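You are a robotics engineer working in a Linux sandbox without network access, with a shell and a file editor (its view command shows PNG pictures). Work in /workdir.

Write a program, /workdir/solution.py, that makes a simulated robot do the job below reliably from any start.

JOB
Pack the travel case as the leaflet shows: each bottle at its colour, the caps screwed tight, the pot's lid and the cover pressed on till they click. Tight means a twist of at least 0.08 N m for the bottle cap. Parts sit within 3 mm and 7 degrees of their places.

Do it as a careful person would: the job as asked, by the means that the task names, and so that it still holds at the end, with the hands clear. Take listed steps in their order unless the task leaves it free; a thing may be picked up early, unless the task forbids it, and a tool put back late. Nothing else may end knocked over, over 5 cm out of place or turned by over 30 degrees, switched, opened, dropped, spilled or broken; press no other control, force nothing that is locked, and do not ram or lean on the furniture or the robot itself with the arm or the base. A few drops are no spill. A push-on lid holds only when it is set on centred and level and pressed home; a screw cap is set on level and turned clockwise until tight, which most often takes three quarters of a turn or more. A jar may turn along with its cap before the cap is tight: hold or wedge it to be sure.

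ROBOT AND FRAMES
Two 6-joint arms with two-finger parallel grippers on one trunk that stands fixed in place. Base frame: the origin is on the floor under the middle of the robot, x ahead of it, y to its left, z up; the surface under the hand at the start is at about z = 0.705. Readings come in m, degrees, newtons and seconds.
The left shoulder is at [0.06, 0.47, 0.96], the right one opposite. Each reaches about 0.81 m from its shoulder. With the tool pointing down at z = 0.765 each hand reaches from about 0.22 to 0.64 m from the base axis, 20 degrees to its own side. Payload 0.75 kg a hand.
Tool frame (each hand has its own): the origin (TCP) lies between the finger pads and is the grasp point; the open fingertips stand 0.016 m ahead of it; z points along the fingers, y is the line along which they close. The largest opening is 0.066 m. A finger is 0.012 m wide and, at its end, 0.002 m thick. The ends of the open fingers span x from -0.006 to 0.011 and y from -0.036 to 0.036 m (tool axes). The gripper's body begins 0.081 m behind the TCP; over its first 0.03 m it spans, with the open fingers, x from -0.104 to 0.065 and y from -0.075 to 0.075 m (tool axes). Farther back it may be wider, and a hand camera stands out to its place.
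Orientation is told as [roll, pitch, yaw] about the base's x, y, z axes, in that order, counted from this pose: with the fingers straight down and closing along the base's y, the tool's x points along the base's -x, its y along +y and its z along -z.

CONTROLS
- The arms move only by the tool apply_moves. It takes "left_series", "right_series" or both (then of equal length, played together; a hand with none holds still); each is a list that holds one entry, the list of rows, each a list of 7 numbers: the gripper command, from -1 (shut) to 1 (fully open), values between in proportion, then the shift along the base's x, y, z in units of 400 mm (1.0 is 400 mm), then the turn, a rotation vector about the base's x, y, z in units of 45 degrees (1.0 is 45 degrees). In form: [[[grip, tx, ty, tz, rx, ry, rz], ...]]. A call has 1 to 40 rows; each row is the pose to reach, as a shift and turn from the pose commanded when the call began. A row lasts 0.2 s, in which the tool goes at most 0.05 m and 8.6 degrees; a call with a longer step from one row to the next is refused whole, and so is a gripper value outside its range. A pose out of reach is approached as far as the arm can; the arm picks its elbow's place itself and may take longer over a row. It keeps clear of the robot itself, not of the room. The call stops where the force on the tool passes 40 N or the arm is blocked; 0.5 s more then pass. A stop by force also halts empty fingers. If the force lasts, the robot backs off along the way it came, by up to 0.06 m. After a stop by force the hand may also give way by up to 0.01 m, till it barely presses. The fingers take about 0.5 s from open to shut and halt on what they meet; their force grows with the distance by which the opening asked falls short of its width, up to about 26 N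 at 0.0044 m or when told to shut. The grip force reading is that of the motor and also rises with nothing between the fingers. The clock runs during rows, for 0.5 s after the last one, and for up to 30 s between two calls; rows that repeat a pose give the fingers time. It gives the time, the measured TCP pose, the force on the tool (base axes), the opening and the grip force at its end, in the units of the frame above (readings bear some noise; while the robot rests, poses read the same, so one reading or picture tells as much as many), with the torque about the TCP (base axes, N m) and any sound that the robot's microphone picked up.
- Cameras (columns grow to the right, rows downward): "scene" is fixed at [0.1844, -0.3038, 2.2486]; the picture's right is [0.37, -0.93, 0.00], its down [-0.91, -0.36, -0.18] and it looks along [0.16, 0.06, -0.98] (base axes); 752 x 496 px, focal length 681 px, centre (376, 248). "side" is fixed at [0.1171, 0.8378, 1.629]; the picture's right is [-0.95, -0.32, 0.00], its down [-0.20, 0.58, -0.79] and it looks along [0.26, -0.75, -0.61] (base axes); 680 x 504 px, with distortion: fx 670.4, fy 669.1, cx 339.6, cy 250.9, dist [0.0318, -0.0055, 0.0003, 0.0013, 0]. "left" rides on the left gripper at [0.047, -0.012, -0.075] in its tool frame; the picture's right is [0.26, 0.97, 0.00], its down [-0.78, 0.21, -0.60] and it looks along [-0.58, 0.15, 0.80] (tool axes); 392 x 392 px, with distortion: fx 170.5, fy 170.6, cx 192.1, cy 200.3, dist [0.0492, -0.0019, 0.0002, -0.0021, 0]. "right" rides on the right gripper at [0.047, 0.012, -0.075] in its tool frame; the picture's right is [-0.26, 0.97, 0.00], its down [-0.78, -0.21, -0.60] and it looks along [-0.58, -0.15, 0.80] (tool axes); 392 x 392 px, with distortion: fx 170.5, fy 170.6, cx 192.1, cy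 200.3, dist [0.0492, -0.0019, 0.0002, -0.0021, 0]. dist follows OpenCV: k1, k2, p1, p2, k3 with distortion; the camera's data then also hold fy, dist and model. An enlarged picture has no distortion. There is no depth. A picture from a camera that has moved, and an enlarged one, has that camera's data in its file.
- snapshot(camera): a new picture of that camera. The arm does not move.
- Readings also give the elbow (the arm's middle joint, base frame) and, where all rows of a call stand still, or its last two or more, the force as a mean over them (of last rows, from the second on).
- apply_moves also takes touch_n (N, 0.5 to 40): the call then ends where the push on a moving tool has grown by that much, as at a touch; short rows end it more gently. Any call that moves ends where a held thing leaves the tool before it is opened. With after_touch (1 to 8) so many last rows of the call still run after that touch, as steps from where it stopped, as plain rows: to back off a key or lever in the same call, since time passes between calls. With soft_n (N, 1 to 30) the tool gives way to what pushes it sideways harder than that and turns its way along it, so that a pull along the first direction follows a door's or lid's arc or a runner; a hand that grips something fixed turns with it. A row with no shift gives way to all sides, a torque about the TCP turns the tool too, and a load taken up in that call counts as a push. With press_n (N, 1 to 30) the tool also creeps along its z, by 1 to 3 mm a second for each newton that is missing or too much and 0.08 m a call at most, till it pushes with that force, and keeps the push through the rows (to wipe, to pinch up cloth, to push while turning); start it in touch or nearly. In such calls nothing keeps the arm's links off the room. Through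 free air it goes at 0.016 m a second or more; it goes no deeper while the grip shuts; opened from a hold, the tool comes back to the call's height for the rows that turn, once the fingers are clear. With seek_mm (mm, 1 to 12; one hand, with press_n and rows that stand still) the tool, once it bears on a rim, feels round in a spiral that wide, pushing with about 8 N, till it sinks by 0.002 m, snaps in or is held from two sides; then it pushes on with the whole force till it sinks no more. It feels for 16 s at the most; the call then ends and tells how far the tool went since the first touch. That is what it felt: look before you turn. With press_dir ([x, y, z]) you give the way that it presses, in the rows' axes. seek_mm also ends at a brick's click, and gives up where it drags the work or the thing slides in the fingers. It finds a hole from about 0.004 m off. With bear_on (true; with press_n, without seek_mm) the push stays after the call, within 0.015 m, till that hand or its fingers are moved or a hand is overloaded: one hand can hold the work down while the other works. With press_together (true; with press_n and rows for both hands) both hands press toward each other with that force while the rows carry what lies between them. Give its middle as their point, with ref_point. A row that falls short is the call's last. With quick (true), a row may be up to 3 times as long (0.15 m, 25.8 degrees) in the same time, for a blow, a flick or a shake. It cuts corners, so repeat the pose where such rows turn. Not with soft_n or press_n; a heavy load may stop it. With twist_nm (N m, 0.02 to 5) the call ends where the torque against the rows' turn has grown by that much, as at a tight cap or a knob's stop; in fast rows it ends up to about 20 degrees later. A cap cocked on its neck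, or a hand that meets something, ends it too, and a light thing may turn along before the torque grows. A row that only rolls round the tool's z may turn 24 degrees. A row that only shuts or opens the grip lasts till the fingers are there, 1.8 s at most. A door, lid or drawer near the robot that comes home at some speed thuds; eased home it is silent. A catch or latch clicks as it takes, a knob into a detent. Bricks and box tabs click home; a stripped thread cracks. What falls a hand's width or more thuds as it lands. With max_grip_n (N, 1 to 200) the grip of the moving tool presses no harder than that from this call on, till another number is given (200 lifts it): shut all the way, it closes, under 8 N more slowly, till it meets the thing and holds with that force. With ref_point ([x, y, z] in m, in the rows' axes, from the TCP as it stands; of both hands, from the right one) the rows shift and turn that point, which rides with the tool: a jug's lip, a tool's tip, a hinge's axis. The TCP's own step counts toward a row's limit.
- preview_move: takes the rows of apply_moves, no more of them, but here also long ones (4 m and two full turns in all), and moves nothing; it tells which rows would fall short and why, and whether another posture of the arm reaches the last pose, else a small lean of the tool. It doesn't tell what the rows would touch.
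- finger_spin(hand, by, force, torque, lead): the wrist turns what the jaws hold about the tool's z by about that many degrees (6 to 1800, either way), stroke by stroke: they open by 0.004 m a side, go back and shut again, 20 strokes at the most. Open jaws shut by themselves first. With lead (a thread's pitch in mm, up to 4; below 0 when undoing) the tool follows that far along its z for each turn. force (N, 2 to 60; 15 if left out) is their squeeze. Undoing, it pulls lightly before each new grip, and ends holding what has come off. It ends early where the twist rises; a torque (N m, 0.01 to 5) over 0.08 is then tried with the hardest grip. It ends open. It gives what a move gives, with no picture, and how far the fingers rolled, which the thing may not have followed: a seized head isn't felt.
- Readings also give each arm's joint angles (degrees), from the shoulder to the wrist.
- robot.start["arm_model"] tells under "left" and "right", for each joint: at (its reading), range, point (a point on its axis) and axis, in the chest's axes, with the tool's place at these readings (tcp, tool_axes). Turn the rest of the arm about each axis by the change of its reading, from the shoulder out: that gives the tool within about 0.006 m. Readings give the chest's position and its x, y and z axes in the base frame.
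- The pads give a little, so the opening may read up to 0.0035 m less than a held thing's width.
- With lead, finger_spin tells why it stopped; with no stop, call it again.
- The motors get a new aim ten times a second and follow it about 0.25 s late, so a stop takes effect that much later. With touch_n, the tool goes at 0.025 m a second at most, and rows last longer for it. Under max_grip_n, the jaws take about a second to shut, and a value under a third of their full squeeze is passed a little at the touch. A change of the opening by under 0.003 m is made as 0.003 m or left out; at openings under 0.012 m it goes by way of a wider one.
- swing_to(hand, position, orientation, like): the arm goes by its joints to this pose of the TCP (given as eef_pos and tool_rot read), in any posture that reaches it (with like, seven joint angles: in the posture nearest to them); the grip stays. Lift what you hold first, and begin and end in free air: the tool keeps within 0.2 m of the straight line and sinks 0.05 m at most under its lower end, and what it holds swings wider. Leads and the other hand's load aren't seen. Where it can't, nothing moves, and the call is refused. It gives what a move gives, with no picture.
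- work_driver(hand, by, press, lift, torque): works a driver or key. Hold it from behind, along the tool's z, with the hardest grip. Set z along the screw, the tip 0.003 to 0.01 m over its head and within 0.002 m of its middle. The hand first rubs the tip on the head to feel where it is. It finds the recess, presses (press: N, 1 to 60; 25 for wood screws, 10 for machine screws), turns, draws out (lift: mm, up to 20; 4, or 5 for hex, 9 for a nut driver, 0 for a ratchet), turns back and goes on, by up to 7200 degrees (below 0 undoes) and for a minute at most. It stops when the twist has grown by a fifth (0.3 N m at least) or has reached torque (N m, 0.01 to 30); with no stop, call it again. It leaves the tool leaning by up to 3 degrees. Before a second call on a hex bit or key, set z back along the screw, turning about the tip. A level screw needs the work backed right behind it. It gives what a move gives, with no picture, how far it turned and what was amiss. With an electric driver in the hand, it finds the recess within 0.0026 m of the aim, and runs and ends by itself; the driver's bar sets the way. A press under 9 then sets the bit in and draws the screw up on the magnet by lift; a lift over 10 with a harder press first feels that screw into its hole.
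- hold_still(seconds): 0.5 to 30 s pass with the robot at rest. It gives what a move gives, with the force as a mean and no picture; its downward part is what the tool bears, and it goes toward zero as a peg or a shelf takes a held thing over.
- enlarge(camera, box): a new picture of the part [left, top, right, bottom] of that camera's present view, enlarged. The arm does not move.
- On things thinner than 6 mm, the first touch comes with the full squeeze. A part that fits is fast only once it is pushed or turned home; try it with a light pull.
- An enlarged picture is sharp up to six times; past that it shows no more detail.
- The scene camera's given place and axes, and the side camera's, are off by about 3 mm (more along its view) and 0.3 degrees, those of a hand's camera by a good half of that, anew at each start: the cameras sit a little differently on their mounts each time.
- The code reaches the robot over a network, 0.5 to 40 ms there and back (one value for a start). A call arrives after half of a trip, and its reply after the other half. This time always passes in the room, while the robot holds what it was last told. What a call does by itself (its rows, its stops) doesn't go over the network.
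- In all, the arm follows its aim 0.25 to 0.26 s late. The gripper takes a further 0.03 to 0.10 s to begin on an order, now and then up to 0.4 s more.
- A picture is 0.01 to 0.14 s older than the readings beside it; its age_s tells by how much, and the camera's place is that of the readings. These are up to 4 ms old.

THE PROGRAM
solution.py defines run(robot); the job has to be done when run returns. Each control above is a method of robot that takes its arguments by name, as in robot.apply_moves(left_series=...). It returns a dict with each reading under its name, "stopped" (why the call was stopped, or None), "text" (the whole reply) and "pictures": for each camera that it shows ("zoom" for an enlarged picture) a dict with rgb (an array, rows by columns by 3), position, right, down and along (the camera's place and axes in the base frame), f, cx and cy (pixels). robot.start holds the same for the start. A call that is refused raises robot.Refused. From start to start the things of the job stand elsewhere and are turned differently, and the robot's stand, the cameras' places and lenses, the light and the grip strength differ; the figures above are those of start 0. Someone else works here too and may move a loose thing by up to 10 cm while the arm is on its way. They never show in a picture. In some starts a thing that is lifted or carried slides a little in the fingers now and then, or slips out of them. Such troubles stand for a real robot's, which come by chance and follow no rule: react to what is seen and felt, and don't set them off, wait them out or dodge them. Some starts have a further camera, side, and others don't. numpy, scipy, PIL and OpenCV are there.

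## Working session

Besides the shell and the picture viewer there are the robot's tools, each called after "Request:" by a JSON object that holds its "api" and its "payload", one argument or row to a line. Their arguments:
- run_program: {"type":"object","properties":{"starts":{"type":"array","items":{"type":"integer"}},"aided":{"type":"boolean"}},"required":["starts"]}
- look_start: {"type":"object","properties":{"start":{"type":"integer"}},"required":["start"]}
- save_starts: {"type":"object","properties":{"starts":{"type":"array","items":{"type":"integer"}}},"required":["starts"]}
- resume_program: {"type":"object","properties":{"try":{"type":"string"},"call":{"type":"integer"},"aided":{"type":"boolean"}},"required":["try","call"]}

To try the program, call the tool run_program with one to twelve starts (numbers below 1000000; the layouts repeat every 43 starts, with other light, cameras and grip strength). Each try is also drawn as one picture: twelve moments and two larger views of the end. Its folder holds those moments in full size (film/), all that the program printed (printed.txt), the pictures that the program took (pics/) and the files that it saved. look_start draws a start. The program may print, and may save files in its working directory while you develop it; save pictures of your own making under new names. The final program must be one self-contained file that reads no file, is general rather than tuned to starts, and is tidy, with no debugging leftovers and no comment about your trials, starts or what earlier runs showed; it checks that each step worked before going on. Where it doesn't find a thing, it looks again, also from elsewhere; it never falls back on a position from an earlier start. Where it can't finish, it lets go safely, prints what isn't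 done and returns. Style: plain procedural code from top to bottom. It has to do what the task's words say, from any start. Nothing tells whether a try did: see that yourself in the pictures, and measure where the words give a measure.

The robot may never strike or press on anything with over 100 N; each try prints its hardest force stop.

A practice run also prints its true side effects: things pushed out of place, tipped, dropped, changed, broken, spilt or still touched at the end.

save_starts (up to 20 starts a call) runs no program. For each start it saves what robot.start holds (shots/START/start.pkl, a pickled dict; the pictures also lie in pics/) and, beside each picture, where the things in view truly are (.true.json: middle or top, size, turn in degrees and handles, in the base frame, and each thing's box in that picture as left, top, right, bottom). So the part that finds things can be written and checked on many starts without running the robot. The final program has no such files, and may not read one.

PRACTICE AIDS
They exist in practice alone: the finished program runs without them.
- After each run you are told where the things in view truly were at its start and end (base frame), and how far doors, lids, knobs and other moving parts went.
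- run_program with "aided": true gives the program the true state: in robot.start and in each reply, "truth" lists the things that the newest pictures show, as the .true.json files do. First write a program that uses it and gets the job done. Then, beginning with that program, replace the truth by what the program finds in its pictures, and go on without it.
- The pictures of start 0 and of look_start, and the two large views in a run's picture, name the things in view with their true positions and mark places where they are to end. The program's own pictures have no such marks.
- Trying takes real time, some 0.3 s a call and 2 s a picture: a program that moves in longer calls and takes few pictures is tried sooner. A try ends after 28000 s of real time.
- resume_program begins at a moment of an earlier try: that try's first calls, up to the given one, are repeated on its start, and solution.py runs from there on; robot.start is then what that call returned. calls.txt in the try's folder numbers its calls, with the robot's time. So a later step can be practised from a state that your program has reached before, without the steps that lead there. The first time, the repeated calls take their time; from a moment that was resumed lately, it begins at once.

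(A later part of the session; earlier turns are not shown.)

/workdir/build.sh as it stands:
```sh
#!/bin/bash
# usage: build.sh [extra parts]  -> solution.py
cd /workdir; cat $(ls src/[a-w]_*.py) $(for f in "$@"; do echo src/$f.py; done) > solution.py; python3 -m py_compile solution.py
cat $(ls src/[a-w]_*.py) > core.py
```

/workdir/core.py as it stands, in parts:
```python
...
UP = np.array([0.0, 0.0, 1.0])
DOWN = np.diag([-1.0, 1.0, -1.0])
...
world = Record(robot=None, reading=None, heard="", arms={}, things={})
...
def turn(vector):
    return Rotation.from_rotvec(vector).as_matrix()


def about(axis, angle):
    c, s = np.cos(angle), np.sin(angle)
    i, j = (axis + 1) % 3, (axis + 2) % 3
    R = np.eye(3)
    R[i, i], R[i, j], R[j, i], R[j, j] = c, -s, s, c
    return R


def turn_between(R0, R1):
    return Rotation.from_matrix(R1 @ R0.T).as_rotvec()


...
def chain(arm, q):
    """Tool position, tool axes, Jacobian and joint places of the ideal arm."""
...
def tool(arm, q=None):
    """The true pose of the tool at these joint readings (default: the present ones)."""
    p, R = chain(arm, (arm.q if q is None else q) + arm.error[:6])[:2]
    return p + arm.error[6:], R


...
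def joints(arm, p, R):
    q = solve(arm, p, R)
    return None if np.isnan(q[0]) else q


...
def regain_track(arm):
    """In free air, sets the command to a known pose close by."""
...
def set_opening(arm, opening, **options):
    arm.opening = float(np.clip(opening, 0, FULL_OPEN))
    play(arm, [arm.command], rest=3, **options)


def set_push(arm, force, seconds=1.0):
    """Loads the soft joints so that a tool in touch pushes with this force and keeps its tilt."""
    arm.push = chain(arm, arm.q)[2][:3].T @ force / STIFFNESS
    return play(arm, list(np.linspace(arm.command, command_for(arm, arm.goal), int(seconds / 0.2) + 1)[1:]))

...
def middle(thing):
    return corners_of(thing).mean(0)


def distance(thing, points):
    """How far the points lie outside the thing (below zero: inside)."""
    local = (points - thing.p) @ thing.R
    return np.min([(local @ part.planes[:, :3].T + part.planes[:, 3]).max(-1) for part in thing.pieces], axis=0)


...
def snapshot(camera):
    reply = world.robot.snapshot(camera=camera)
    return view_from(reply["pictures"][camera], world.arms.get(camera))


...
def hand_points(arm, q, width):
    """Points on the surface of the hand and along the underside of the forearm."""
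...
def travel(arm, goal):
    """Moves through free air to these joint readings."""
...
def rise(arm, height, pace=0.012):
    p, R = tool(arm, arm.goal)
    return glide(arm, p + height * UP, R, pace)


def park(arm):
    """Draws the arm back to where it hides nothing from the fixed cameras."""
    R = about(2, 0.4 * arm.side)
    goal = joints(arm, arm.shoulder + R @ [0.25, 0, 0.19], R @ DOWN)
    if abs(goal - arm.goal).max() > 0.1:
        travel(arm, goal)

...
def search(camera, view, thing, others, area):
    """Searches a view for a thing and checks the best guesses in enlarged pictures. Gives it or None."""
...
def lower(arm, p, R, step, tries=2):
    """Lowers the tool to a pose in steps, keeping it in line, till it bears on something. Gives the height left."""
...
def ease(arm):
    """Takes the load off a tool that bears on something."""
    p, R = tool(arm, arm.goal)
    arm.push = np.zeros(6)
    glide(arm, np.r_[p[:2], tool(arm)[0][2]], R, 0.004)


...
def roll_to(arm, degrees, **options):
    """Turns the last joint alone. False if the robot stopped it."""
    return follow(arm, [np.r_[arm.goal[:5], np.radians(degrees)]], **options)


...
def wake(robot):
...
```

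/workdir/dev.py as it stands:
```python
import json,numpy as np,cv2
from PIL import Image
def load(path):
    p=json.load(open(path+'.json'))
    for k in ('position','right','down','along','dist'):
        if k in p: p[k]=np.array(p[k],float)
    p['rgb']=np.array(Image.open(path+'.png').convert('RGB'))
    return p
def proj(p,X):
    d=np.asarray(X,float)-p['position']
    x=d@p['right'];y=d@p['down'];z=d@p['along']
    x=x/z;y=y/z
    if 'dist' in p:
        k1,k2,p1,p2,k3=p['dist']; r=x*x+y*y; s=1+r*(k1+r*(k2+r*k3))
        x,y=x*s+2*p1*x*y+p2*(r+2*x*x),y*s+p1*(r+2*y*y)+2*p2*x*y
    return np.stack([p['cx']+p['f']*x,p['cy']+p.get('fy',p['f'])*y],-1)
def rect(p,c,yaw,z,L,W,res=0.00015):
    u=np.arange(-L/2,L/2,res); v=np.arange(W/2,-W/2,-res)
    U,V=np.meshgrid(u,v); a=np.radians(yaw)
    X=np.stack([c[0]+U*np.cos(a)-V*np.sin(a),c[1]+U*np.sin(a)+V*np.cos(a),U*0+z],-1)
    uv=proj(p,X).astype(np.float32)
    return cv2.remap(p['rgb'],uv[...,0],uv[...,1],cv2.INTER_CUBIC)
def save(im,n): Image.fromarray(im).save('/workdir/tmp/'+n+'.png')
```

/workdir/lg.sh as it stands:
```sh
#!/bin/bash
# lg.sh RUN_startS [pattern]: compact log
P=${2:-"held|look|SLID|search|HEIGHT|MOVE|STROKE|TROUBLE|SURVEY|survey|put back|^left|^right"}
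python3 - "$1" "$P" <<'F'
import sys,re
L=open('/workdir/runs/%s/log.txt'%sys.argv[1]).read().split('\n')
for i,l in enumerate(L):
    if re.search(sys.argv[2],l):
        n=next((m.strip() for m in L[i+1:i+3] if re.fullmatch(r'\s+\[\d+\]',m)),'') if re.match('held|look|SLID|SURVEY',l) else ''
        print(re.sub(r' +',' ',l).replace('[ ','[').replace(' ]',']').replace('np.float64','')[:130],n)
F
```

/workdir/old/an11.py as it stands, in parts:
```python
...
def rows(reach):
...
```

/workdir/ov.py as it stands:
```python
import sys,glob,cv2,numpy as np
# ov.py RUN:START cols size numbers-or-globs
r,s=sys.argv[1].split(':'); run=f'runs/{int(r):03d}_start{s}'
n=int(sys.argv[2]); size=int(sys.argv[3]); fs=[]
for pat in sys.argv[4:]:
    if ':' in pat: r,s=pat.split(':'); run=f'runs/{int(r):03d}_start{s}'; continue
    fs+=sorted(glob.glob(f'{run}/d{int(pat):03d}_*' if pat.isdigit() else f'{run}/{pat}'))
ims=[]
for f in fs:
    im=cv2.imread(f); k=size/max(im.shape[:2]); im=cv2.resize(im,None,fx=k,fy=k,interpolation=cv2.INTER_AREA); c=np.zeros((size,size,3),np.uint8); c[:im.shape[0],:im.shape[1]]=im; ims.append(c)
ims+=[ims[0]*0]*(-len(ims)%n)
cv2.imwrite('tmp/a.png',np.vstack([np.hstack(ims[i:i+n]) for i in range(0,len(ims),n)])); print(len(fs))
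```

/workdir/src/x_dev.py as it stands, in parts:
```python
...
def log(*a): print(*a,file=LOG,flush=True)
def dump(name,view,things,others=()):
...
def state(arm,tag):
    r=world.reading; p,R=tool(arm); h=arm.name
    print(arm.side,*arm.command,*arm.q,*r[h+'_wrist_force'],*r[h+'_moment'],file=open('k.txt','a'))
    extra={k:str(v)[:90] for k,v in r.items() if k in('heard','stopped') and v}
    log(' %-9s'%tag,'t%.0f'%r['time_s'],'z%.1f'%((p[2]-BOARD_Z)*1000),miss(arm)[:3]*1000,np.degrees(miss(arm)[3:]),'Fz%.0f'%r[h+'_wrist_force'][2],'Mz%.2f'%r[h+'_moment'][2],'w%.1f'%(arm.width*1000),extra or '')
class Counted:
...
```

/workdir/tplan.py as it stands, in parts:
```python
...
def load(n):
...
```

View /workdir/tmp/a.png

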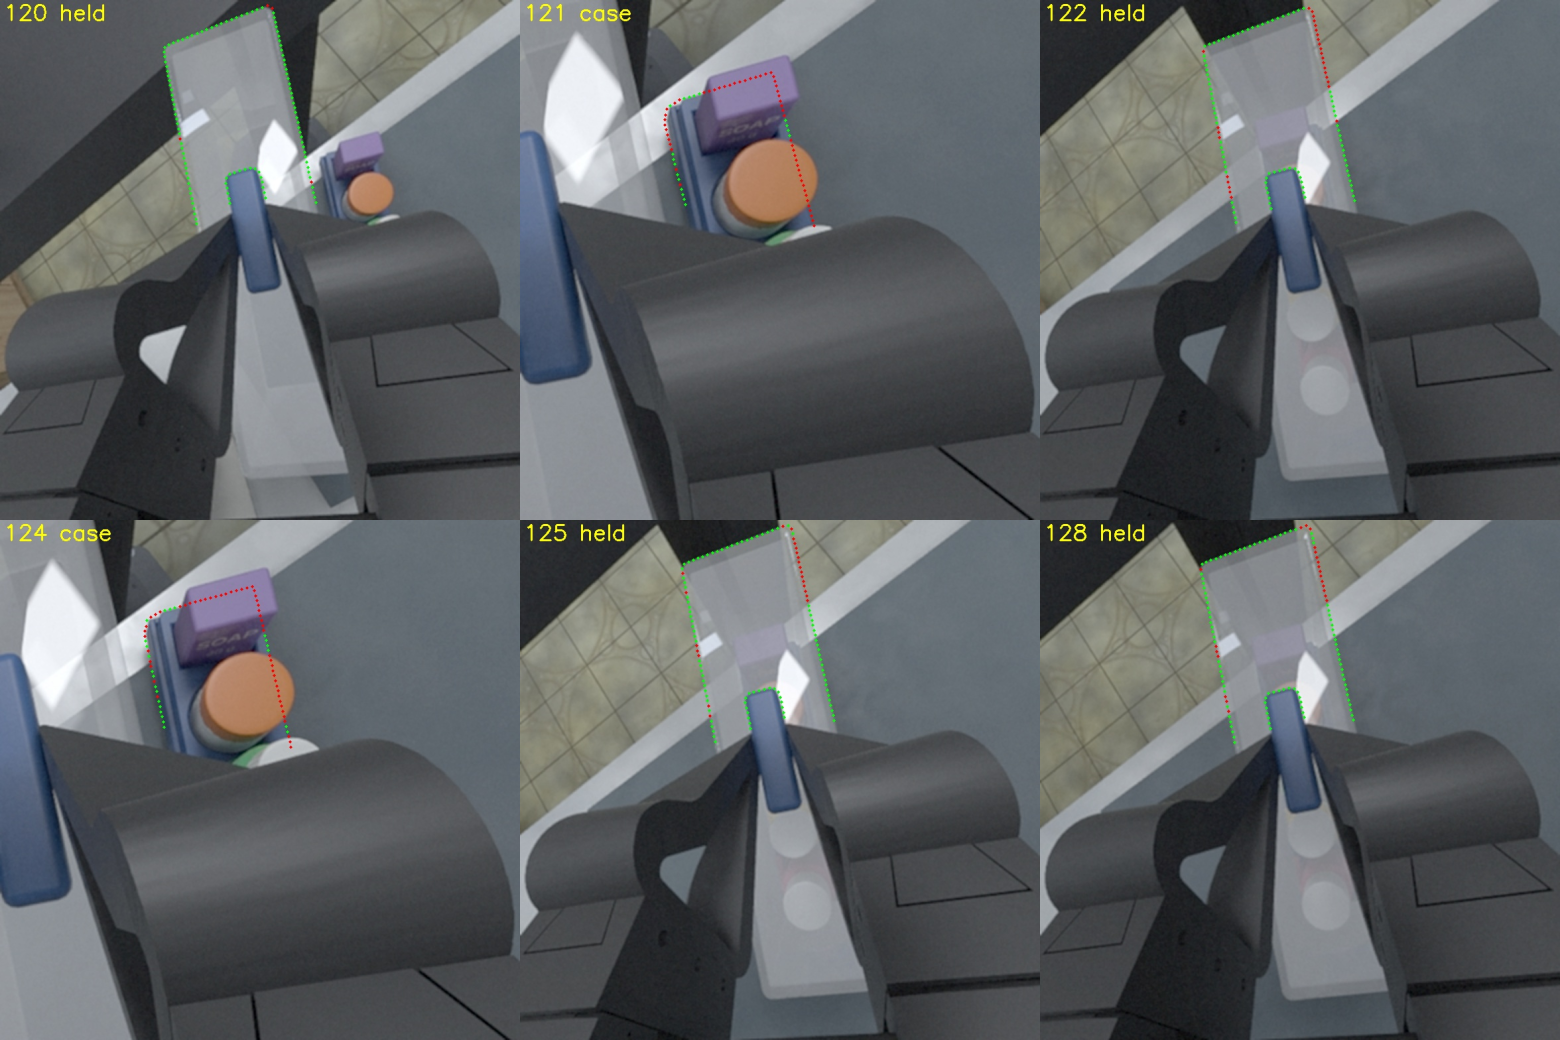

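```bash
cd /workdir; ./lg.sh 026_start53 "MOVE|held|look|HEIGHT|TROUBLE|SLID" | awk '/MOVE green bottle/{f=1} f' | head -44 | cut -c1-80 | paste - - ; echo; for s in 50 49 65; do ./lg.sh 026_start$s "MOVE|held|look|HEIGHT|TROUBLE|SLID|searched|shut|lifted" | grep -B4 -A3 TROUBLE | head -8 | cut -c1-130; echo; done
```

```text
MOVE green bottle left True 0.032 t272 	look green bottle [-6.1 -1.1 -5.1] [0.4 -0.3 -1.1] 0.76 [23]
held bottle [-2. 0. -1.3] [0.1 1.1 0.] 0.94 [24]	held bottle [-0.2 -0.1 -0.5] [0.1 -2.2 0.1] 0.99 [25]
look case [-1. 0.1 0.3] [0. -0. -0.] 0.80 [26]	held bottle [-0.4 0. -0.5] [-0. -0.2 0.] 0.99 [27]
HEIGHT green bottle [0. 0. 0.] 22.2 [0.4 -0.7] 	held bottle [0.2 0. -0.1] [-0.6 1.1 -0.1] 0.98 [28]
look case [0.1 -0.9 -0.4] [0. 0. -0.1] 0.80 [29]	held bottle [-0. 0. 0.1] [0.1 0. -0.] 0.98 [30]
HEIGHT green bottle [0. 0. 0.] 27.1 [1.5 -0.5] 	held bottle [-0. -0. -0.] [-0. -0.1 0.] 0.98 [31]
HEIGHT green bottle [1.3 0. 0.] 23.5 [1.6 0.2] 	held bottle [-0.1 0. -0.2] [-0.4 -0.5 -0.1] 0.99 [32]
HEIGHT green bottle [0. 1.3 0.] 23.4 [0.8 0.] 	held bottle [-0.1 0. 0.] [0. -0.2 0.] 0.99 [33]
HEIGHT green bottle [-1.3 0. 0.] 23.2 [-0.4 -0.4] 	held bottle [0.1 0. 0.] [-0.1 -0. -0.] 0.96 [34]
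HEIGHT green bottle [-0. -1.3 0.] 23.3 [1.1 -0.9] 	held bottle [0.1 0. 0.1] [-0.1 0.8 -0.1] 1.00 [35]
look case [0.6 -0.8 0.8] [-0. -0. 0.1] 0.78 [36]	held bottle [-0.1 0. -0.1] [-0.1 -0.6 0.] 0.99 [37]
HEIGHT green bottle [2.6 0. 0.] 23.2 [2.7 -0.2] 	held bottle [-0. 0. -0.] [-0. -0.2 0.] 0.98 [38]
HEIGHT green bottle [1.6 2. 0.] 23.2 [2.9 3.2] 	held bottle [-0. 0. 0.] [0. -0. -0.] 0.93 [39]
HEIGHT green bottle [-0.6 2.5 0.] 23.2 [1.6 3.1] 	held bottle [-1.3 -0. 0.6] [-0. -0.9 0.1] 0.96 [40]
HEIGHT green bottle [-2.3 1.1 0.] 22.7 [-3. 0.6] 	held bottle [-0.1 0. 0.5] [0.6 0.3 0.2] 0.97 [41]
HEIGHT green bottle [-2.3 -1.1 0.] 22.3 [-0.8 -0.8] 	held bottle [-0.3 0. -0.1] [0.3 -0.1 0.1] 0.96 [42]
HEIGHT green bottle [-0.6 -2.5 0.] 21.9 [-0.6 -1.7] 	held bottle [0. -0. 0.] [0.1 -0. 0.1] 0.96 [43]
HEIGHT green bottle [1.6 -2. 0.] 22.7 [3.2 -1.5] 	TROUBLE the green bottle does not go into its place 
held bottle [-0.3 -0. 0.] [-1.1 0.7 -0.1] 0.91 [44]	MOVE green bottle left False 0.032 t510 
look green bottle [-5.8 0.2 -5.5] [-0.2 -0.9 -0.4] 0.71 [46]	held bottle [0.2 0.1 -0.7] [-1.3 1.6 0.3] 0.82 [47]
held bottle [0.1 -0. 0.8] [0.6 -0.6 -0.2] 0.87 [48]	MOVE green bottle right True 0.032 t556 
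look green bottle [-0.7 -0.7 -0.7] [-0. -0. -0.] 0.96 [50]	held bottle [-0.3 -0. -0.1] [-0.6 0. -0.1] 1.00 [51]

look pink cap [0.2 3.7 -0.1] [0. 0. -0.] 1.00 [42]
MOVE yellow cap left True 0.025 t490 
look yellow cap [1.2 -0.7 -0.2] [-0. -0. -0.] 0.24 [44]
searched yellow cap None 
TROUBLE the yellow cap is not where it was 
MOVE green cap left False 0.025 t506 
look green cap [0.7 -1.9 4.4] [1.5 0.6 -0.1] 0.87 [46]
 shut t529 z19.4 [0.3 -0.8 -0.4] [-0.2 -0. 0.] Fz4 Mz-0.04 w23.8  

look green cap [-1.9 -1. 0.2] [-0. -0. 0.] 1.00 [76]
MOVE pot right True 0.038 t875 
look pot [-1.3 -3. 0.] [-0. -0. -0.] 0.10 [78]
searched pot None 
TROUBLE the pot is not where it was 
MOVE pot right True 0.038 t891 
look pot [1.3 0.2 0.4] [0. 0. -0.] 1.00 [80]
 shut t909 z33.0 [-0.7 -0.4 0.7] [-0.2 -0.1 0.1] Fz1 Mz0.01 w36.3  

held cap [0.5 0. -0.6] [0.1 0.2 0.] 0.97 [64]
MOVE green cap left True 0.025 t661 
look green cap [-0.8 -0.2 -0.1] [-0. -0. 0.] 1.00 [66]
 shut t678 z22.4 [2. -0.9 1.] [-0.2 -0.3 0.1] Fz2 Mz0.04 w0.0  
TROUBLE the cap is not in the fingers as it should be 
MOVE green cap left True 0.025 t687 
look green cap [-1.6 -0.7 -0.] [-0. -0. 0.] 1.00 [68]
 shut t704 z23.0 [0.9 -0.5 0.5] [-0.1 -0. 0.] Fz2 Mz0.02 w24.1  
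```

```bash
cd /workdir; cat > t1.py <<'E'
import json,pickle,glob,sys,numpy as np
from dv import *
run=sys.argv[1]; key=sys.argv[2]
for n in map(int,sys.argv[3:]):
    f=glob.glob(f'runs/{run}/v{n:03d}_*')[0]; v,th,_=pickle.load(open(f,'rb')); T=json.load(open(f'runs/{run}/t{n:03d}.json'))
    s=' '.join('%s y%.0f t%s'%(np.array(t['centre'])*1e3,t['yaw'],t['tilt']) for t in T if key in t['name'])
    print(f.split('/')[-1][:-4],s,'| est',*['%s %s %s'%(t.kind,(middle(t)*1e3).round(1),t.R[:,2]) for t in th if t.colour in key or t.kind in key])
E
cp t1.py tru.py; python3 tru.py 026_start53 green 22 23 24 25 27 31 45 46; python3 tru.py 026_start53 "travel case" 22 26 29;  python3 ov.py 26:53 4 400 23 24 27 46
```

```text
v022_survey [482. 287. 721.] y0 t90 | est bottle [481.7 282.3 721. ] [ 0.  1. -0.]
v023_green_bottle [482. 287. 721.] y0 t90 | est bottle [475.6 281.2 715.9] [0.02 1.   0.01]
v024_held [482. 287. 745.] y0 t90 | est bottle [476.6 280.6 742.2] [0.02 1.   0.03]
v025_held [415. -63. 806.] y144 t1 | est bottle [410.7 -68.1 807. ] [ 0.03 -0.03  1.  ]
v027_held [415. -65. 779.] y144 t4 | est bottle [409.  -70.2 779.2] [-0. -0.  1.]
v031_held [416. -67. 780.] y144 t3 | est bottle [410.7 -71.4 780.1] [-0. -0.  1.]
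v045_survey [481. 288. 721.] y0 t90 | est bottle [481.1 282.8 721.2] [0.02 1.   0.01]
v046_green_bottle [481. 288. 721.] y0 t90 | est bottle [475.3 283.  715.6] [0.03 1.   0.  ]
v022_survey [416. -66. 726.] y-47 t0 [ 443. -550.  838.] y-110 t0 | est case [412.4 -71.7 726.7] [-0. -0.  1.]
v026_case [416. -66. 726.] y-47 t0 [ 443. -550.  838.] y-110 t0 | est case [411.4 -71.6 727. ] [-0. -0.  1.]
v029_case [416. -67. 726.] y-47 t0 [ 443. -550.  838.] y-110 t0 | est case [411.6 -72.5 726.6] [-0. -0.  1.]
4
```

View /workdir/tmp/a.png

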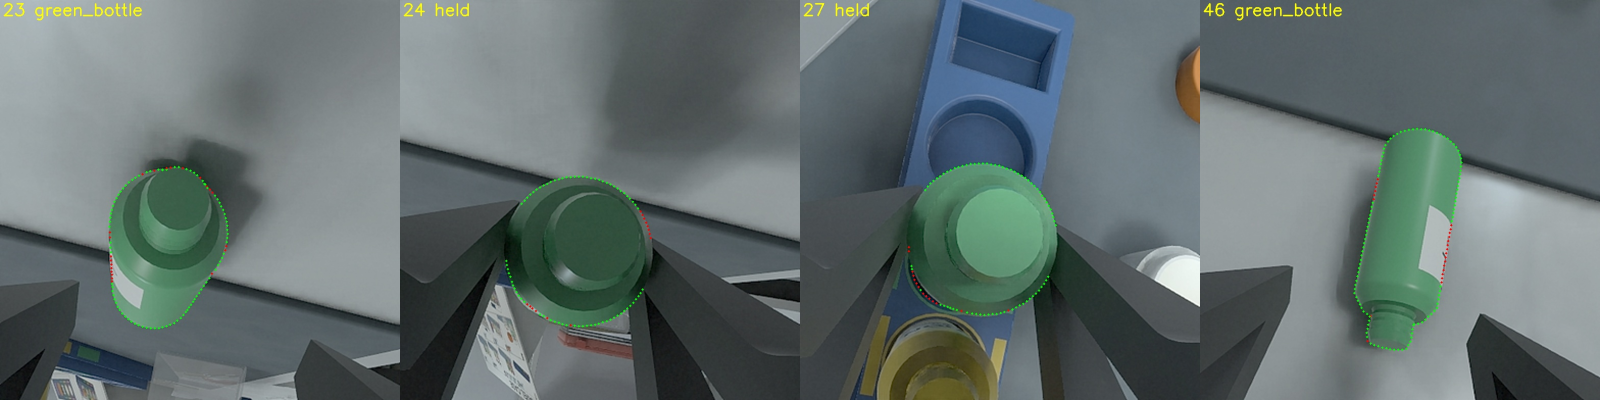

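```bash
cd /workdir; cat > src/x_exp.py <<'E'
def preview(arm,qs):
    p0,R0=chain(arm,arm.command)[:2]; rows=[]
    for q in qs:
        p,R=chain(arm,q)[:2]; rows.append([1,*((p-p0)/.4),*(np.degrees(turn_between(R0,R))/45)])
    return world.robot.preview_move(**{arm.name+'_series':[np.array(rows).tolist()]})
def run2(robot):
    wake(Counted(robot)); arm=world.arms['left']; out=[]
    for a in world.arms.values(): park(a)
    r=preview(arm,[joints(arm,np.array([x,.117,.7345]),DOWN) for x in np.arange(.3,.2,-.003)])
    log({k:str(v)[:900] for k,v in r.items() if k!='pictures'})
    rng=np.random.default_rng(0)
    while len(out)<160:
        arm=world.arms[['left','right'][len(out)%2]]
        R=turn(np.r_[rng.normal(size=2)*.35*(len(out)>40),0])@about(2,rng.uniform(-3,3))@DOWN; y=arm.side*rng.uniform(-.0,.42); z=rng.choice([.7345,.76,.8,.83])
        qs=[joints(arm,np.array([x,y,z]),R) for x in np.r_[np.arange(.42,.33,-.02),np.arange(.33,.16,-.006)]]
        qs=qs[:next((i for i,q in enumerate(qs) if q is None),99)]
        if len(qs)<15: continue
        qs=list(np.linspace(arm.command,qs[0],6)[1:-1])+qs
        out.append((arm.name,qs,preview(arm,qs)['text']))
    pickle.dump(out,open('prev.pkl','wb'))
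    arm=world.arms['left']
    for k,(roll,stop) in enumerate([(-150,1),(-150,0),(-60,1)]):
        set_opening(arm,0)
        p=np.array([.42,.07,.775]); q=joints(arm,p,DOWN); q[5]=np.radians(roll); travel(arm,q); R=tool(arm,q)[1]
        lower(arm,np.array([.42,.07,.70]),R,.006,1); ease(arm); rise(arm,-.002,.004); set_push(arm,-16*UP,.6); state(arm,'push')
        roll_to(arm,roll+40,**({'twist_nm':.02} if stop else {})); state(arm,'rolled'); log(world.reading['stopped'])
        ease(arm); state(arm,'eased'); set_opening(arm,.009); state(arm,'open')
        for i in range(5): rise(arm,.01); state(arm,'up')
        regain_track(arm); state(arm,'regained')
E
./build.sh x_dev x_exp
```

```text
(no output)
```

Request:
{"api": "run_program", "payload": {
  "starts": [44],
  "aided": true
}}

```text
start 44: the program ran to its end; ended at 100 s after 249 calls; force stops 0; side effects: none; picture: runs/027_start44/film.png
truly, at the start (base frame, m): travel case middle [0.41, -0.07, 0.726], turned -90.0 degrees; pink travel bottle middle [0.518, 0.254, 0.721], turned 178.0 degrees; yellow travel bottle middle [0.495, 0.059, 0.75], turned -124.0 degrees; green travel bottle middle [0.443, 0.249, 0.721], turned -3.0 degrees; travel cream pot middle [0.275, -0.132, 0.729], turned -117.0 degrees; guest soap middle [0.479, -0.108, 0.739], turned -98.0 degrees; bottle cap middle [0.305, -0.038, 0.72], turned 26.0 degrees; bottle cap middle [0.246, 0.117, 0.72], turned 136.0 degrees; bottle cap middle [0.363, 0.133, 0.72], turned 82.0 degrees; pot lid middle [0.296, -0.319, 0.717], turned -138.0 degrees; clear case cover middle [0.508, -0.245, 0.739], turned -98.0 degrees; travel kit board middle [0.405, -0.07, 0.708], turned -90.0 degrees; cotton wipe middle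 [0.69, -0.283, 0.707], its own corners [[0.649, -0.333, 0.706], [0.714, -0.339, 0.708], [0.731, -0.232, 0.706], [0.665, -0.226, 0.707]], 100% lying open; travel case leaflet middle [0.392, -0.602, 0.838], turned -107.0 degrees; cotton wipe middle [0.726, -0.403, 0.726], its own corners [[0.731, -0.445, 0.724], [0.763, -0.388, 0.724], [0.764, -0.385, 0.726], [0.732, -0.443, 0.727]], 57% lying open; cotton wipe middle [0.722, -0.401, 0.721], its own corners [[0.717, -0.359, 0.721], [0.685, -0.416, 0.72], [0.685, -0.419, 0.722], [0.716, -0.361, 0.724]], 57% lying open
truly, at the end (base frame, m): travel case middle [0.41, -0.07, 0.726], turned -90.0 degrees; pink travel bottle middle [0.518, 0.254, 0.721], turned 178.0 degrees; yellow travel bottle middle [0.495, 0.059, 0.75], turned -124.0 degrees; green travel bottle middle [0.443, 0.249, 0.721], turned -3.0 degrees; travel cream pot middle [0.275, -0.132, 0.729], turned -117.0 degrees; guest soap middle [0.479, -0.108, 0.739], turned -98.0 degrees; bottle cap middle [0.305, -0.038, 0.72], turned 26.0 degrees; bottle cap middle [0.246, 0.117, 0.72], turned 136.0 degrees; bottle cap middle [0.363, 0.133, 0.72], turned 82.0 degrees; pot lid middle [0.296, -0.319, 0.717], turned -138.0 degrees; clear case cover middle [0.508, -0.245, 0.739], turned -98.0 degrees; travel kit board middle [0.405, -0.07, 0.708], turned -90.0 degrees; travel case leaflet middle [0.392, -0.602, 0.838], turned -107.0 degrees
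```

```bash
cd /workdir; grep -v "^ low" runs/027_start44/log.txt | cut -c1-1500; python3 - <<'E'
import pickle,re,collections
o=pickle.load(open('/workdir/runs/027_start44/prev.pkl','rb'))
c=collections.Counter(re.sub(r'-?\d+\.?\d*','#',t)[:330] for _,_,t in o)
for k,v in c.most_common(12): print(v,k)
E
```

```text
{'stopped': 'None', 'text': "left hand would fall short: row 22, 23, 24, 25, 26, 27, 28, 29, 30, 31, 32, 33, 34 (row 22: the arm would meet the robot's body; short by 0.006 m and 0.0 degrees; no clear posture reaches the last pose from here; it does with the tool turned by [0.0, 30.0, 0.0] degrees about the base axes)", 'left hand would fall short': "row 22, 23, 24, 25, 26, 27, 28, 29, 30, 31, 32, 33, 34 (row 22: the arm would meet the robot's body; short by 0.006 m and 0.0 degrees; no clear posture reaches the last pose from here; it does with the tool turned by [0.0, 30.0, 0.0] degrees about the base axes)", 'truth': "[{'name': 'travel case', 'centre': [0.41, -0.07, 0.726], 'size': [0.208, 0.056, 0.03], 'yaw': -90.0, 'tilt': 0, 'foot_top_z': [0.711, 0.741]}, {'name': 'pink travel bottle', 'centre': [0.518, 0.254, 0.721], 'size': [0.032, 0.032, 0.078], 'yaw': 178.0, 'tilt': 90, 'foot_top_z': [0.699, 0.742]}, {'name': 'yellow travel bottle', 'centre': [0.495, 0.059, 0.75], 'size': [0.032, 0.032, 0.078], 'yaw': -124.0, 'tilt': 0, 'foot_top_z': [0.711, 0.789]}, {'name': 'green travel bottle', 'centre': [0.443, 0.249, 0.721], 'size': [0.032, 0.032, 0.078], 'yaw': -3.0, 'tilt': 90, 'foot_top_z': [0.702, 0.739]}, {'name': 'travel cream pot', 'centre': [0.275, -0.132, 0.729], 'size': [0.038, 0.038, 0.036], 'yaw': -117.0, 'tilt': 0, 'foot_top_z': [0.711, 0.746]}, {'name': 'guest soap', 'centre': [0.479, -0.108, 0.739], 'size': [0.022, 0.036, 0.056], 'yaw': -98.0,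 'tilt': 0, 'foot_to
 push      t39 z12.7 [-1.2  1.5 -1.9] [0.2 0.2 0.1] Fz21 Mz0.00 w0.0 
 rolled    t40 z13.1 [0. 0. 0.] [0. 0. 0.] Fz3 Mz-0.09 w0.0 {'stopped': 'stopped in row 3 (left hand): the torque grew by the amount asked; the commanded pose is n'}
stopped in row 3 (left hand): the torque grew by the amount asked; the commanded pose is now the measured one
 eased     t40 z13.2 [-0.   0.  -0.1] [ 0.   0.  -0.1] Fz2 Mz-0.01 w0.0 
 open      t42 z13.3 [ 2.1  1.  -0.2] [-0.  -0.3 -0.3] Fz4 Mz-0.04 w9.2 
 up        t43 z17.5 [ 2.5 -0.9  5.6] [-0.4 -0.4 -0.2] Fz-6 Mz0.00 w9.9 
 up        t44 z26.6 [ 2.4 -0.7  6.5] [-0.3 -0.3 -0.2] Fz-6 Mz0.00 w9.9 
 up        t45 z36.8 [ 1.6 -1.   6.3] [-0.2 -0.3 -0.2] Fz-6 Mz0.01 w9.9 
 up        t46 z48.3 [ 1.8 -1.   4.8] [-0.2 -0.3 -0.2] Fz-5 Mz-0.06 w9.9 
 up        t47 z57.3 [ 2.4 -1.7  5.8] [-0.4 -0.5 -0.2] Fz-5 Mz0.00 w9.9 
 regained  t47 z62.8 [-0.1  0.4  0.3] [-0.2 -0.2 -0.2] Fz-5 Mz0.01 w9.9 
 push      t59 z25.0 [ 3.4 -3.6 18.5] [-1.2 -1.1 -0.3] Fz3 Mz-0.03 w0.0 
 rolled    t60 z22.7 [ 5.2 -4.8 20.8] [-1.5 -1.2 -0.4] Fz-0 Mz0.02 w0.0 
None
 eased     t62 z26.4 [-2.1  3.9 -3.7] [ 0.7  0.5 -0.1] Fz3 Mz0.00 w0.0 
 open      t64 z26.2 [-2.3  4.2 -3.5] [ 0.7  0.5 -0.1] Fz2 Mz-0.01 w9.9 
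 up        t65 z31.9 [-1.4  2.9  0.8] [ 0.4  0.3 -0. ] Fz-6 Mz-0.03 w9.9 
 up        t66 z43.3 [-2.   3.7 -0.6] [0.5 0.5 0. ] Fz-5 Mz-0.01 w9.9 
 up        t67 z53.6 [-1.2  2.9 -0.9] [0.4 0.4 0. ] Fz-5 Mz0.00 w9.9 
 up        t68 z62.1 [-1.6  3.2  0.6] [ 0.3  0.3 -0. ] Fz-5 Mz0.03 w9.9 
 up        t68 z73.1 [-2.1  4.2 -0.4] [0.5 0.4 0. ] Fz-5 Mz0.07 w9.9 
 regained  t68 z73.1 [-2.1  4.2 -0.4] [0.5 0.4 0. ] Fz-5 Mz0.07 w9.9 
 push      t90 z12.6 [-0.9  2.2 -1.5] [ 0.2  0.3 -0. ] Fz20 Mz0.08 w0.0 
 rolled    t93 z13.1 [0. 0. 0.] [0. 0. 0.] Fz4 Mz-0.10 w0.0 {'stopped': 'stopped in row 5 (left hand): the torque grew by the amount asked; the commanded pose is n'}
stopped in row 5 (left hand): the torque grew by the amount asked; the commanded pose is now the measured one
 eased     t93 z13.2 [-0.   0.1 -0.1] [ 0.   0.  -0.4] Fz1 Mz-0.02 w0.0 
 open      t95 z13.4 [ 0.2  0.4 -0.3] [ 0.  -0.  -0.4] Fz1 Mz0.02 w9.9 
 up        t96 z14.9 [ 2.  -2.3  8.2] [-0.8 -0.5 -0.4] Fz-5 Mz0.01 w9.9 
 up        t97 z26.7 [ 0.9 -0.9  6.4] [-0.5 -0.3 -0.3] Fz-6 Mz-0.04 w9.9 
 up        t98 z37.3 [ 1.2 -0.8  5.8] [-0.4 -0.2 -0.3] Fz-5 Mz-0.02 w9.9 
 up        t99 z46.9 [ 1.9 -1.7  6.2] [-0.5 -0.2 -0.3] Fz-6 Mz0.01 w9.9 
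 up        t100 z56.0 [ 2.2 -1.6  7.1] [-0.5 -0.4 -0.3] Fz-5 Mz0.00 w9.9 
 regained  t100 z61.7 [0.1 1.1 1.4] [-0.  -0.1  0.2] Fz-5 Mz0.03 w9.9 
8 right hand would fall short: row #, #, #, #, #, #, #, #, #, # (row #: the arm would meet the robot's body; short by # m and # degrees; no clear posture reaches the last pose from here)
8 right hand would fall short: row #, #, #, #, #, #, #, #, # (row #: the arm would meet the robot's body; short by # m and # degrees; no clear posture reaches the last pose from here)
8 left hand would fall short: row #, #, #, #, #, #, #, #, #, # (row #: the arm would meet the robot's body; short by # m and # degrees; no clear posture reaches the last pose from here)
8 left hand would fall short: row #, #, #, #, #, #, #, #, # (row #: the arm would meet the robot's body; short by # m and # degrees; no clear posture reaches the last pose from here)
7 left hand would fall short: row #, #, #, #, #, #, #, #, #, #, #, #, #, #, #, #, #, #, #, #, #, #, #, #, #, #, #, #, #, #, #, #, #, # (row #: joint # at its end (# is at the shoulder); short by # m and # degrees; no clear posture reaches the last pose from here)
7 right hand would fall short: row #, #, #, #, #, #, #, #, #, #, #, #, #, #, # (row #: the arm would meet the robot's body; short by # m and # degrees; no clear posture reaches the last pose from here)
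7 right hand would fall short: row #, #, #, #, #, #, #, #, #, #, # (row #: the arm would meet the robot's body; short by # m and # degrees; no clear posture reaches the last pose from here)
7 left hand would fall short: row #, #, #, #, #, #, #, #, #, #, #, #, #, # (row #: the arm would meet the robot's body; short by # m and # degrees; no clear posture reaches the last pose from here)
6 right hand would fall short: row #, #, #, #, #, #, #, #, #, #, #, #, # (row #: the arm would meet the robot's body; short by # m and # degrees; no clear posture reaches the last pose from here)
5 left hand would fall short: row #, #, #, #, #, #, #, #, #, #, #, #, #, #, #, #, #, #, #, #, #, #, #, #, #, #, #, #, #, #, #, #, #, #, # (row #: joint # at its end (# is at the shoulder); short by # m and # degrees; no clear posture reaches the last pose from here)
5 right hand would fall short: row #, #, #, #, #, #, #, #, #, #, #, # (row #: the arm would meet the robot's body; short by # m and # degrees; no clear posture reaches the last pose from here)
5 left hand would fall short: row #, #, #, #, #, #, #, # (row #: the arm would meet the robot's body; short by # m and # degrees; no clear posture reaches the last pose from here)
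```

```bash
cd /workdir; awk '$2>444 && $2<458' runs/026_start44/calls.txt; cat > src/x_exp.py <<'E'
def run2(robot):
    g=2*.0328/.066-1
    def shot(i):
        r=robot.snapshot(camera='left'); cv2.imwrite('s%02d.jpg'%i,r['pictures']['left']['rgb'][...,::-1])
        log(i,[(t['name'][:6],t['centre'],t['tilt']) for t in r['truth'] if 'pink' in t['name'] or 'cap' in t['name'] and t['centre'][2]>.73])
    shot(0)
    for i in range(1,9):
        r=robot.apply_moves(left_series=[[[g,0,0,.008/.4,0,0,0]]]); log(r['left_eef_pos'],r['left_width'],r['left_wrist_force'],r.get('heard')); shot(i)
np.set_printoptions(precision=4)
E
./build.sh x_dev x_exp
```

```text
332 444.9 s apply_moves
333 445.8 s apply_moves
334 447.3 s apply_moves
335 447.3 s enlarge
336 448.0 s apply_moves
337 449.5 s apply_moves
338 451.5 s apply_moves
339 451.5 s enlarge
340 452.2 s swing_to
```

Request:
{"api": "resume_program", "payload": {
  "try": "026_start44",
  "call": 337,
  "aided": true
}}

```text
start 44: the program ran to its end; ended at 455 s after 17 calls; force stops 0; side effects: none; picture: runs/028_start44/film.png
truly, at the start (base frame, m): travel case middle [0.41, -0.07, 0.726], turned -90.0 degrees; pink travel bottle middle [0.518, 0.254, 0.721], turned 178.0 degrees; yellow travel bottle middle [0.495, 0.059, 0.75], turned -124.0 degrees; green travel bottle middle [0.443, 0.249, 0.721], turned -3.0 degrees; travel cream pot middle [0.275, -0.132, 0.729], turned -117.0 degrees; guest soap middle [0.479, -0.108, 0.739], turned -98.0 degrees; bottle cap middle [0.305, -0.038, 0.72], turned 26.0 degrees; bottle cap middle [0.246, 0.117, 0.72], turned 136.0 degrees; bottle cap middle [0.363, 0.133, 0.72], turned 82.0 degrees; pot lid middle [0.296, -0.319, 0.717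], turned -138.0 degrees; clear case cover middle [0.508, -0.245, 0.739], turned -98.0 degrees; travel kit board middle [0.405, -0.07, 0.708], turned -90.0 degrees; cotton wipe middle [0.69, -0.283, 0.707], its own corners [[0.649, -0.333, 0.706], [0.714, -0.339, 0.708], [0.731, -0.232, 0.706], [0.665, -0.226, 0.707]], 100% lying open; travel case leaflet middle [0.392, -0.602, 0.838], turned -107.0 degrees; cotton wipe middle [0.726, -0.403, 0.726], its own corners [[0.731, -0.445, 0.724], [0.763, -0.388, 0.724], [0.764, -0.385, 0.726], [0.732, -0.443, 0.727]], 57% lying open; cotton wipe middle [0.722, -0.401, 0.721], its own corners [[0.717, -0.359, 0.721], [0.685, -0.416, 0.72], [0.685, -0.419, 0.722], [0.716, -0.361, 0.724]], 57% lying open
truly, at the end (base frame, m): travel case middle [0.392, -0.062, 0.726], turned -90.0 degrees; pink travel bottle middle [0.392, 0.016, 0.756], turned 125.0 degrees; yellow travel bottle middle [0.392, -0.021, 0.756], turned -125.0 degrees; green travel bottle middle [0.392, -0.059, 0.756], turned -173.0 degrees; travel cream pot middle [0.275, -0.132, 0.729], turned -116.0 degrees; guest soap middle [0.479, -0.108, 0.739], turned -97.0 degrees; bottle cap middle [0.392, 0.016, 0.792], turned 8.0 degrees; bottle cap middle [0.246, 0.117, 0.72], turned 136.0 degrees; bottle cap middle [0.363, 0.133, 0.72], turned 83.0 degrees; pot lid middle [0.296, -0.319, 0.717], turned -137.0 degrees; clear case cover middle [0.508, -0.245, 0.739], turned -98.0 degrees; travel kit board middle [0.405, -0.07, 0.708], turned -90.0 degrees; travel case leaflet middle [0.392, -0.602, 0.838], turned -107.0 degrees; cotton wipe middle [0.69, -0.283, 0.707], its own corners [[0.649, -0.333, 0.706], [0.714, -0.339, 0.708], [0.731, -0.232, 0.706],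 [0.665, -0.226, 0.707]], 100% lying open
```

```bash
cd /workdir; d=$(ls -d runs/028*); cut -c1-200 $d/log.txt; python3 - <<'E'
import glob,cv2,numpy as np
fs=sorted(glob.glob('/workdir/runs/028*/s0*.jpg'))[:8]; ims=[cv2.imread(f) for f in fs]
cv2.imwrite('/workdir/tmp/a.png',(255*(np.vstack([np.hstack(ims[:4]),np.hstack(ims[4:])])/255)**.6).astype(np.uint8))
E
```

```text
0 [('pink t', [0.39, 0.017, 0.757], 4), ('bottle', [0.388, 0.018, 0.793], 4)]
[0.3879, 0.0104, 0.8016] 0.0323 [-1.0, 0.5, -3.6] None
1 [('pink t', [0.39, 0.018, 0.758], 5), ('bottle', [0.387, 0.019, 0.794], 5)]
[0.3866, 0.0119, 0.8048] 0.0327 [-2.3, 3.7, -3.5] None
2 [('pink t', [0.392, 0.016, 0.756], 0), ('bottle', [0.392, 0.016, 0.792], 0)]
[0.386, 0.0128, 0.8085] 0.0327 [-1.2, 1.4, -4.8] None
3 [('pink t', [0.392, 0.017, 0.756], 1), ('bottle', [0.392, 0.017, 0.792], 1)]
[0.3858, 0.013, 0.815] 0.0327 [-0.4, 0.6, -5.1] None
4 [('pink t', [0.392, 0.017, 0.756], 1), ('bottle', [0.391, 0.017, 0.793], 1)]
[0.3856, 0.0132, 0.8231] 0.0327 [-0.4, 0.7, -6.0] None
5 [('pink t', [0.392, 0.016, 0.756], 0), ('bottle', [0.392, 0.016, 0.792], 0)]
[0.3865, 0.0123, 0.8306] 0.0327 [-0.7, 1.0, -6.1] None
6 [('pink t', [0.392, 0.016, 0.756], 0), ('bottle', [0.392, 0.016, 0.792], 0)]
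[0.3864, 0.0119, 0.8383] 0.0327 [-1.0, 0.7, -5.0] None
7 [('pink t', [0.392, 0.016, 0.756], 0), ('bottle', [0.392, 0.016, 0.792], 0)]
[0.387, 0.0116, 0.8468] 0.0327 [0.5, 0.3, -4.6] None
8 [('pink t', [0.392, 0.016, 0.756], 0), ('bottle', [0.392, 0.016, 0.792], 0)]
```

View /workdir/tmp/a.png

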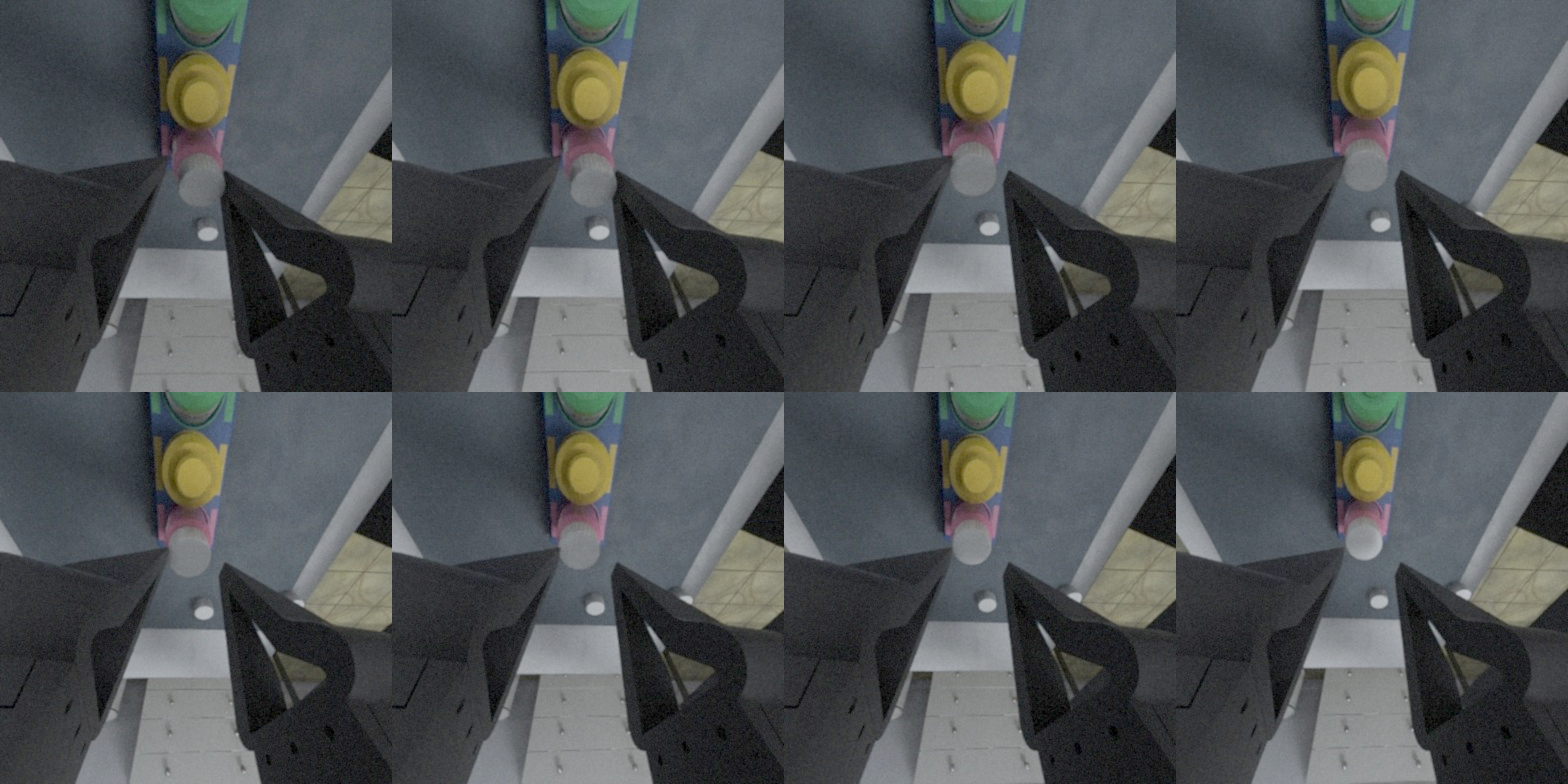

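```bash
cd /workdir; cat > t1.py <<'E'
from tplan import *
import re
T=load(0); o=pickle.load(open('runs/027_start44/prev.pkl','rb')); D=[]
for h,qs,t in o:
    arm=world.arms[h]; m=re.search(r'\(row (\d+): (.*?); short by ([\d.]+) m',t)
    if not m or 'body' not in m[2] or int(m[1])<9:
        if m and 'body' not in m[2] and len(D)<60: print(h,m[1],m[2][:22],m[3],np.degrees(qs[int(m[1])-2]).round(),np.degrees(qs[int(m[1])-1]).round())
        continue
    p,R=chain(arm,qs[int(m[1])-1])[:2]; p=p+[min(float(m[3]),.012),0,0]; q=joints(arm,p,R)
    if q is None: continue
    P=hand_points(arm,q,.066); d=distance(T['deck'],P); i=d.argmin(); D.append((h,q)); 
    D[-1]+=(d[i],P[i],(P[i]-p)@R,p,R)
pickle.dump(D,open('tmp/bound.pkl','wb'))
print(len(D),np.percentile([d[2]*1e3 for d in D],[0,5,25,50,75,95,100]))
for d in sorted(D,key=lambda d:-d[2])[::5]: print('%.0f'%(d[2]*1e3),(d[3]*1e3).round(),(d[4]*1e3).round(),round(d[5][2]*1e3))
E
OMP_NUM_THREADS=1 python3 t1.py
```

```text
left 5 joint 6 at its end (1  0.046 [-37.  50.  50.   0.  80.  85.] [-52.  67.  40.   0.  73. 106.]
left 5 joint 6 at its end (1  0.009 [ -9.  14. 110.   0.  56. 123.] [-17.  22. 114.   0.  44. 154.]
left 5 joint 6 at its end (1  0.039 [-35.  42.  66.   0.  71.  90.] [-49.  57.  60.   0.  63. 113.]
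left 4 joint 6 at its end (1  0.021 [-16.  14.  88.   0.  77. 102.] [-29.  26.  87.   0.  67. 135.]
left 5 joint 6 at its end (1  0.011 [ -9.  21. 110.   0.  48. 120.] [-17.  32. 114.   0.  34. 150.]
right 5 joint 6 at its end (1  0.01 [   7.   10.  109.    0.   60. -118.] [  15.   18.  114.    0.   49. -148.]
right 5 joint 6 at its end (1  0.013 [  18.   37.   84.  -10.   85. -125.] [  28.   51.   82.  -12.   79. -156.]
left 4 joint 6 at its end (1  0.029 [-22.  26.  66.   6.  92.  97.] [-38.  42.  57.   8.  87. 130.]
left 5 joint 6 at its end (1  0.008 [-15.  10. 110.   8.  56. 126.] [-25.  17. 115.  10.  43. 158.]
136 [-22.53  -7.25   0.63   5.85   7.71   9.87  20.78]
21 [191. 343. 852.] [-18.  55. -31.] 830
11 [ 173. -403.  846.] [ 25. -67. -49.] 830
9 [ 179. -307.  801.] [ 8. 35. 16.] 800
9 [179. 302. 775.] [ -2. -35.  16.] 760
8 [175. 282. 843.] [ 21. -61. -43.] 800
8 [178. 165. 843.] [ 16. -49. -23.] 800
8 [178.  94. 843.] [ 14.  43. -13.] 830
8 [178. 140. 838.] [-10. -42.  -8.] 830
8 [178. 136. 836.] [ 12. -43.  -6.] 830
7 [177. 381. 838.] [-10. -42.  -8.] 830
7 [177. 309. 816.] [-30. -75. -81.] 735
7 [ 177. -389.  841.] [-8. 42. -1.] 830
6 [ 166. -287.  841.] [-26.  73. -56.] 800
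6 [174. 366. 841.] [-30. -75. -81.] 760
6 [176. -75. 816.] [-26.  73. -56.] 760
5 [ 175. -179.  837.] [  35.   75. -108.] 734
4 [174.  87. 824.] [ -30.  -75. -108.] 734
4 [174.  96. 838.] [ 26.  67. -50.] 800
3 [173. 362. 812.] [ 30. -73. -56.] 735
2 [168.  90. 837.] [ 30.  73. -56.] 800
1 [171. -38. 814.] [ -30.   75. -108.] 760
-0 [170. -88. 824.] [-26.  73. -56.] 800
-1 [ 169. -164.  815.] [ 30.  73. -56.] 735
-2 [ 168. -352.  829.] [ 30.  73. -56.] 800
-3 [167. 114. 826.] [ 30.  73. -56.] 760
-6 [164.  96. 822.] [  66.  -35. -112.] 734
-8 [162.  72. 823.] [ 66.  35. -72.] 760
-23 [147.   7. 794.] [  66.   35. -112.] 735
```

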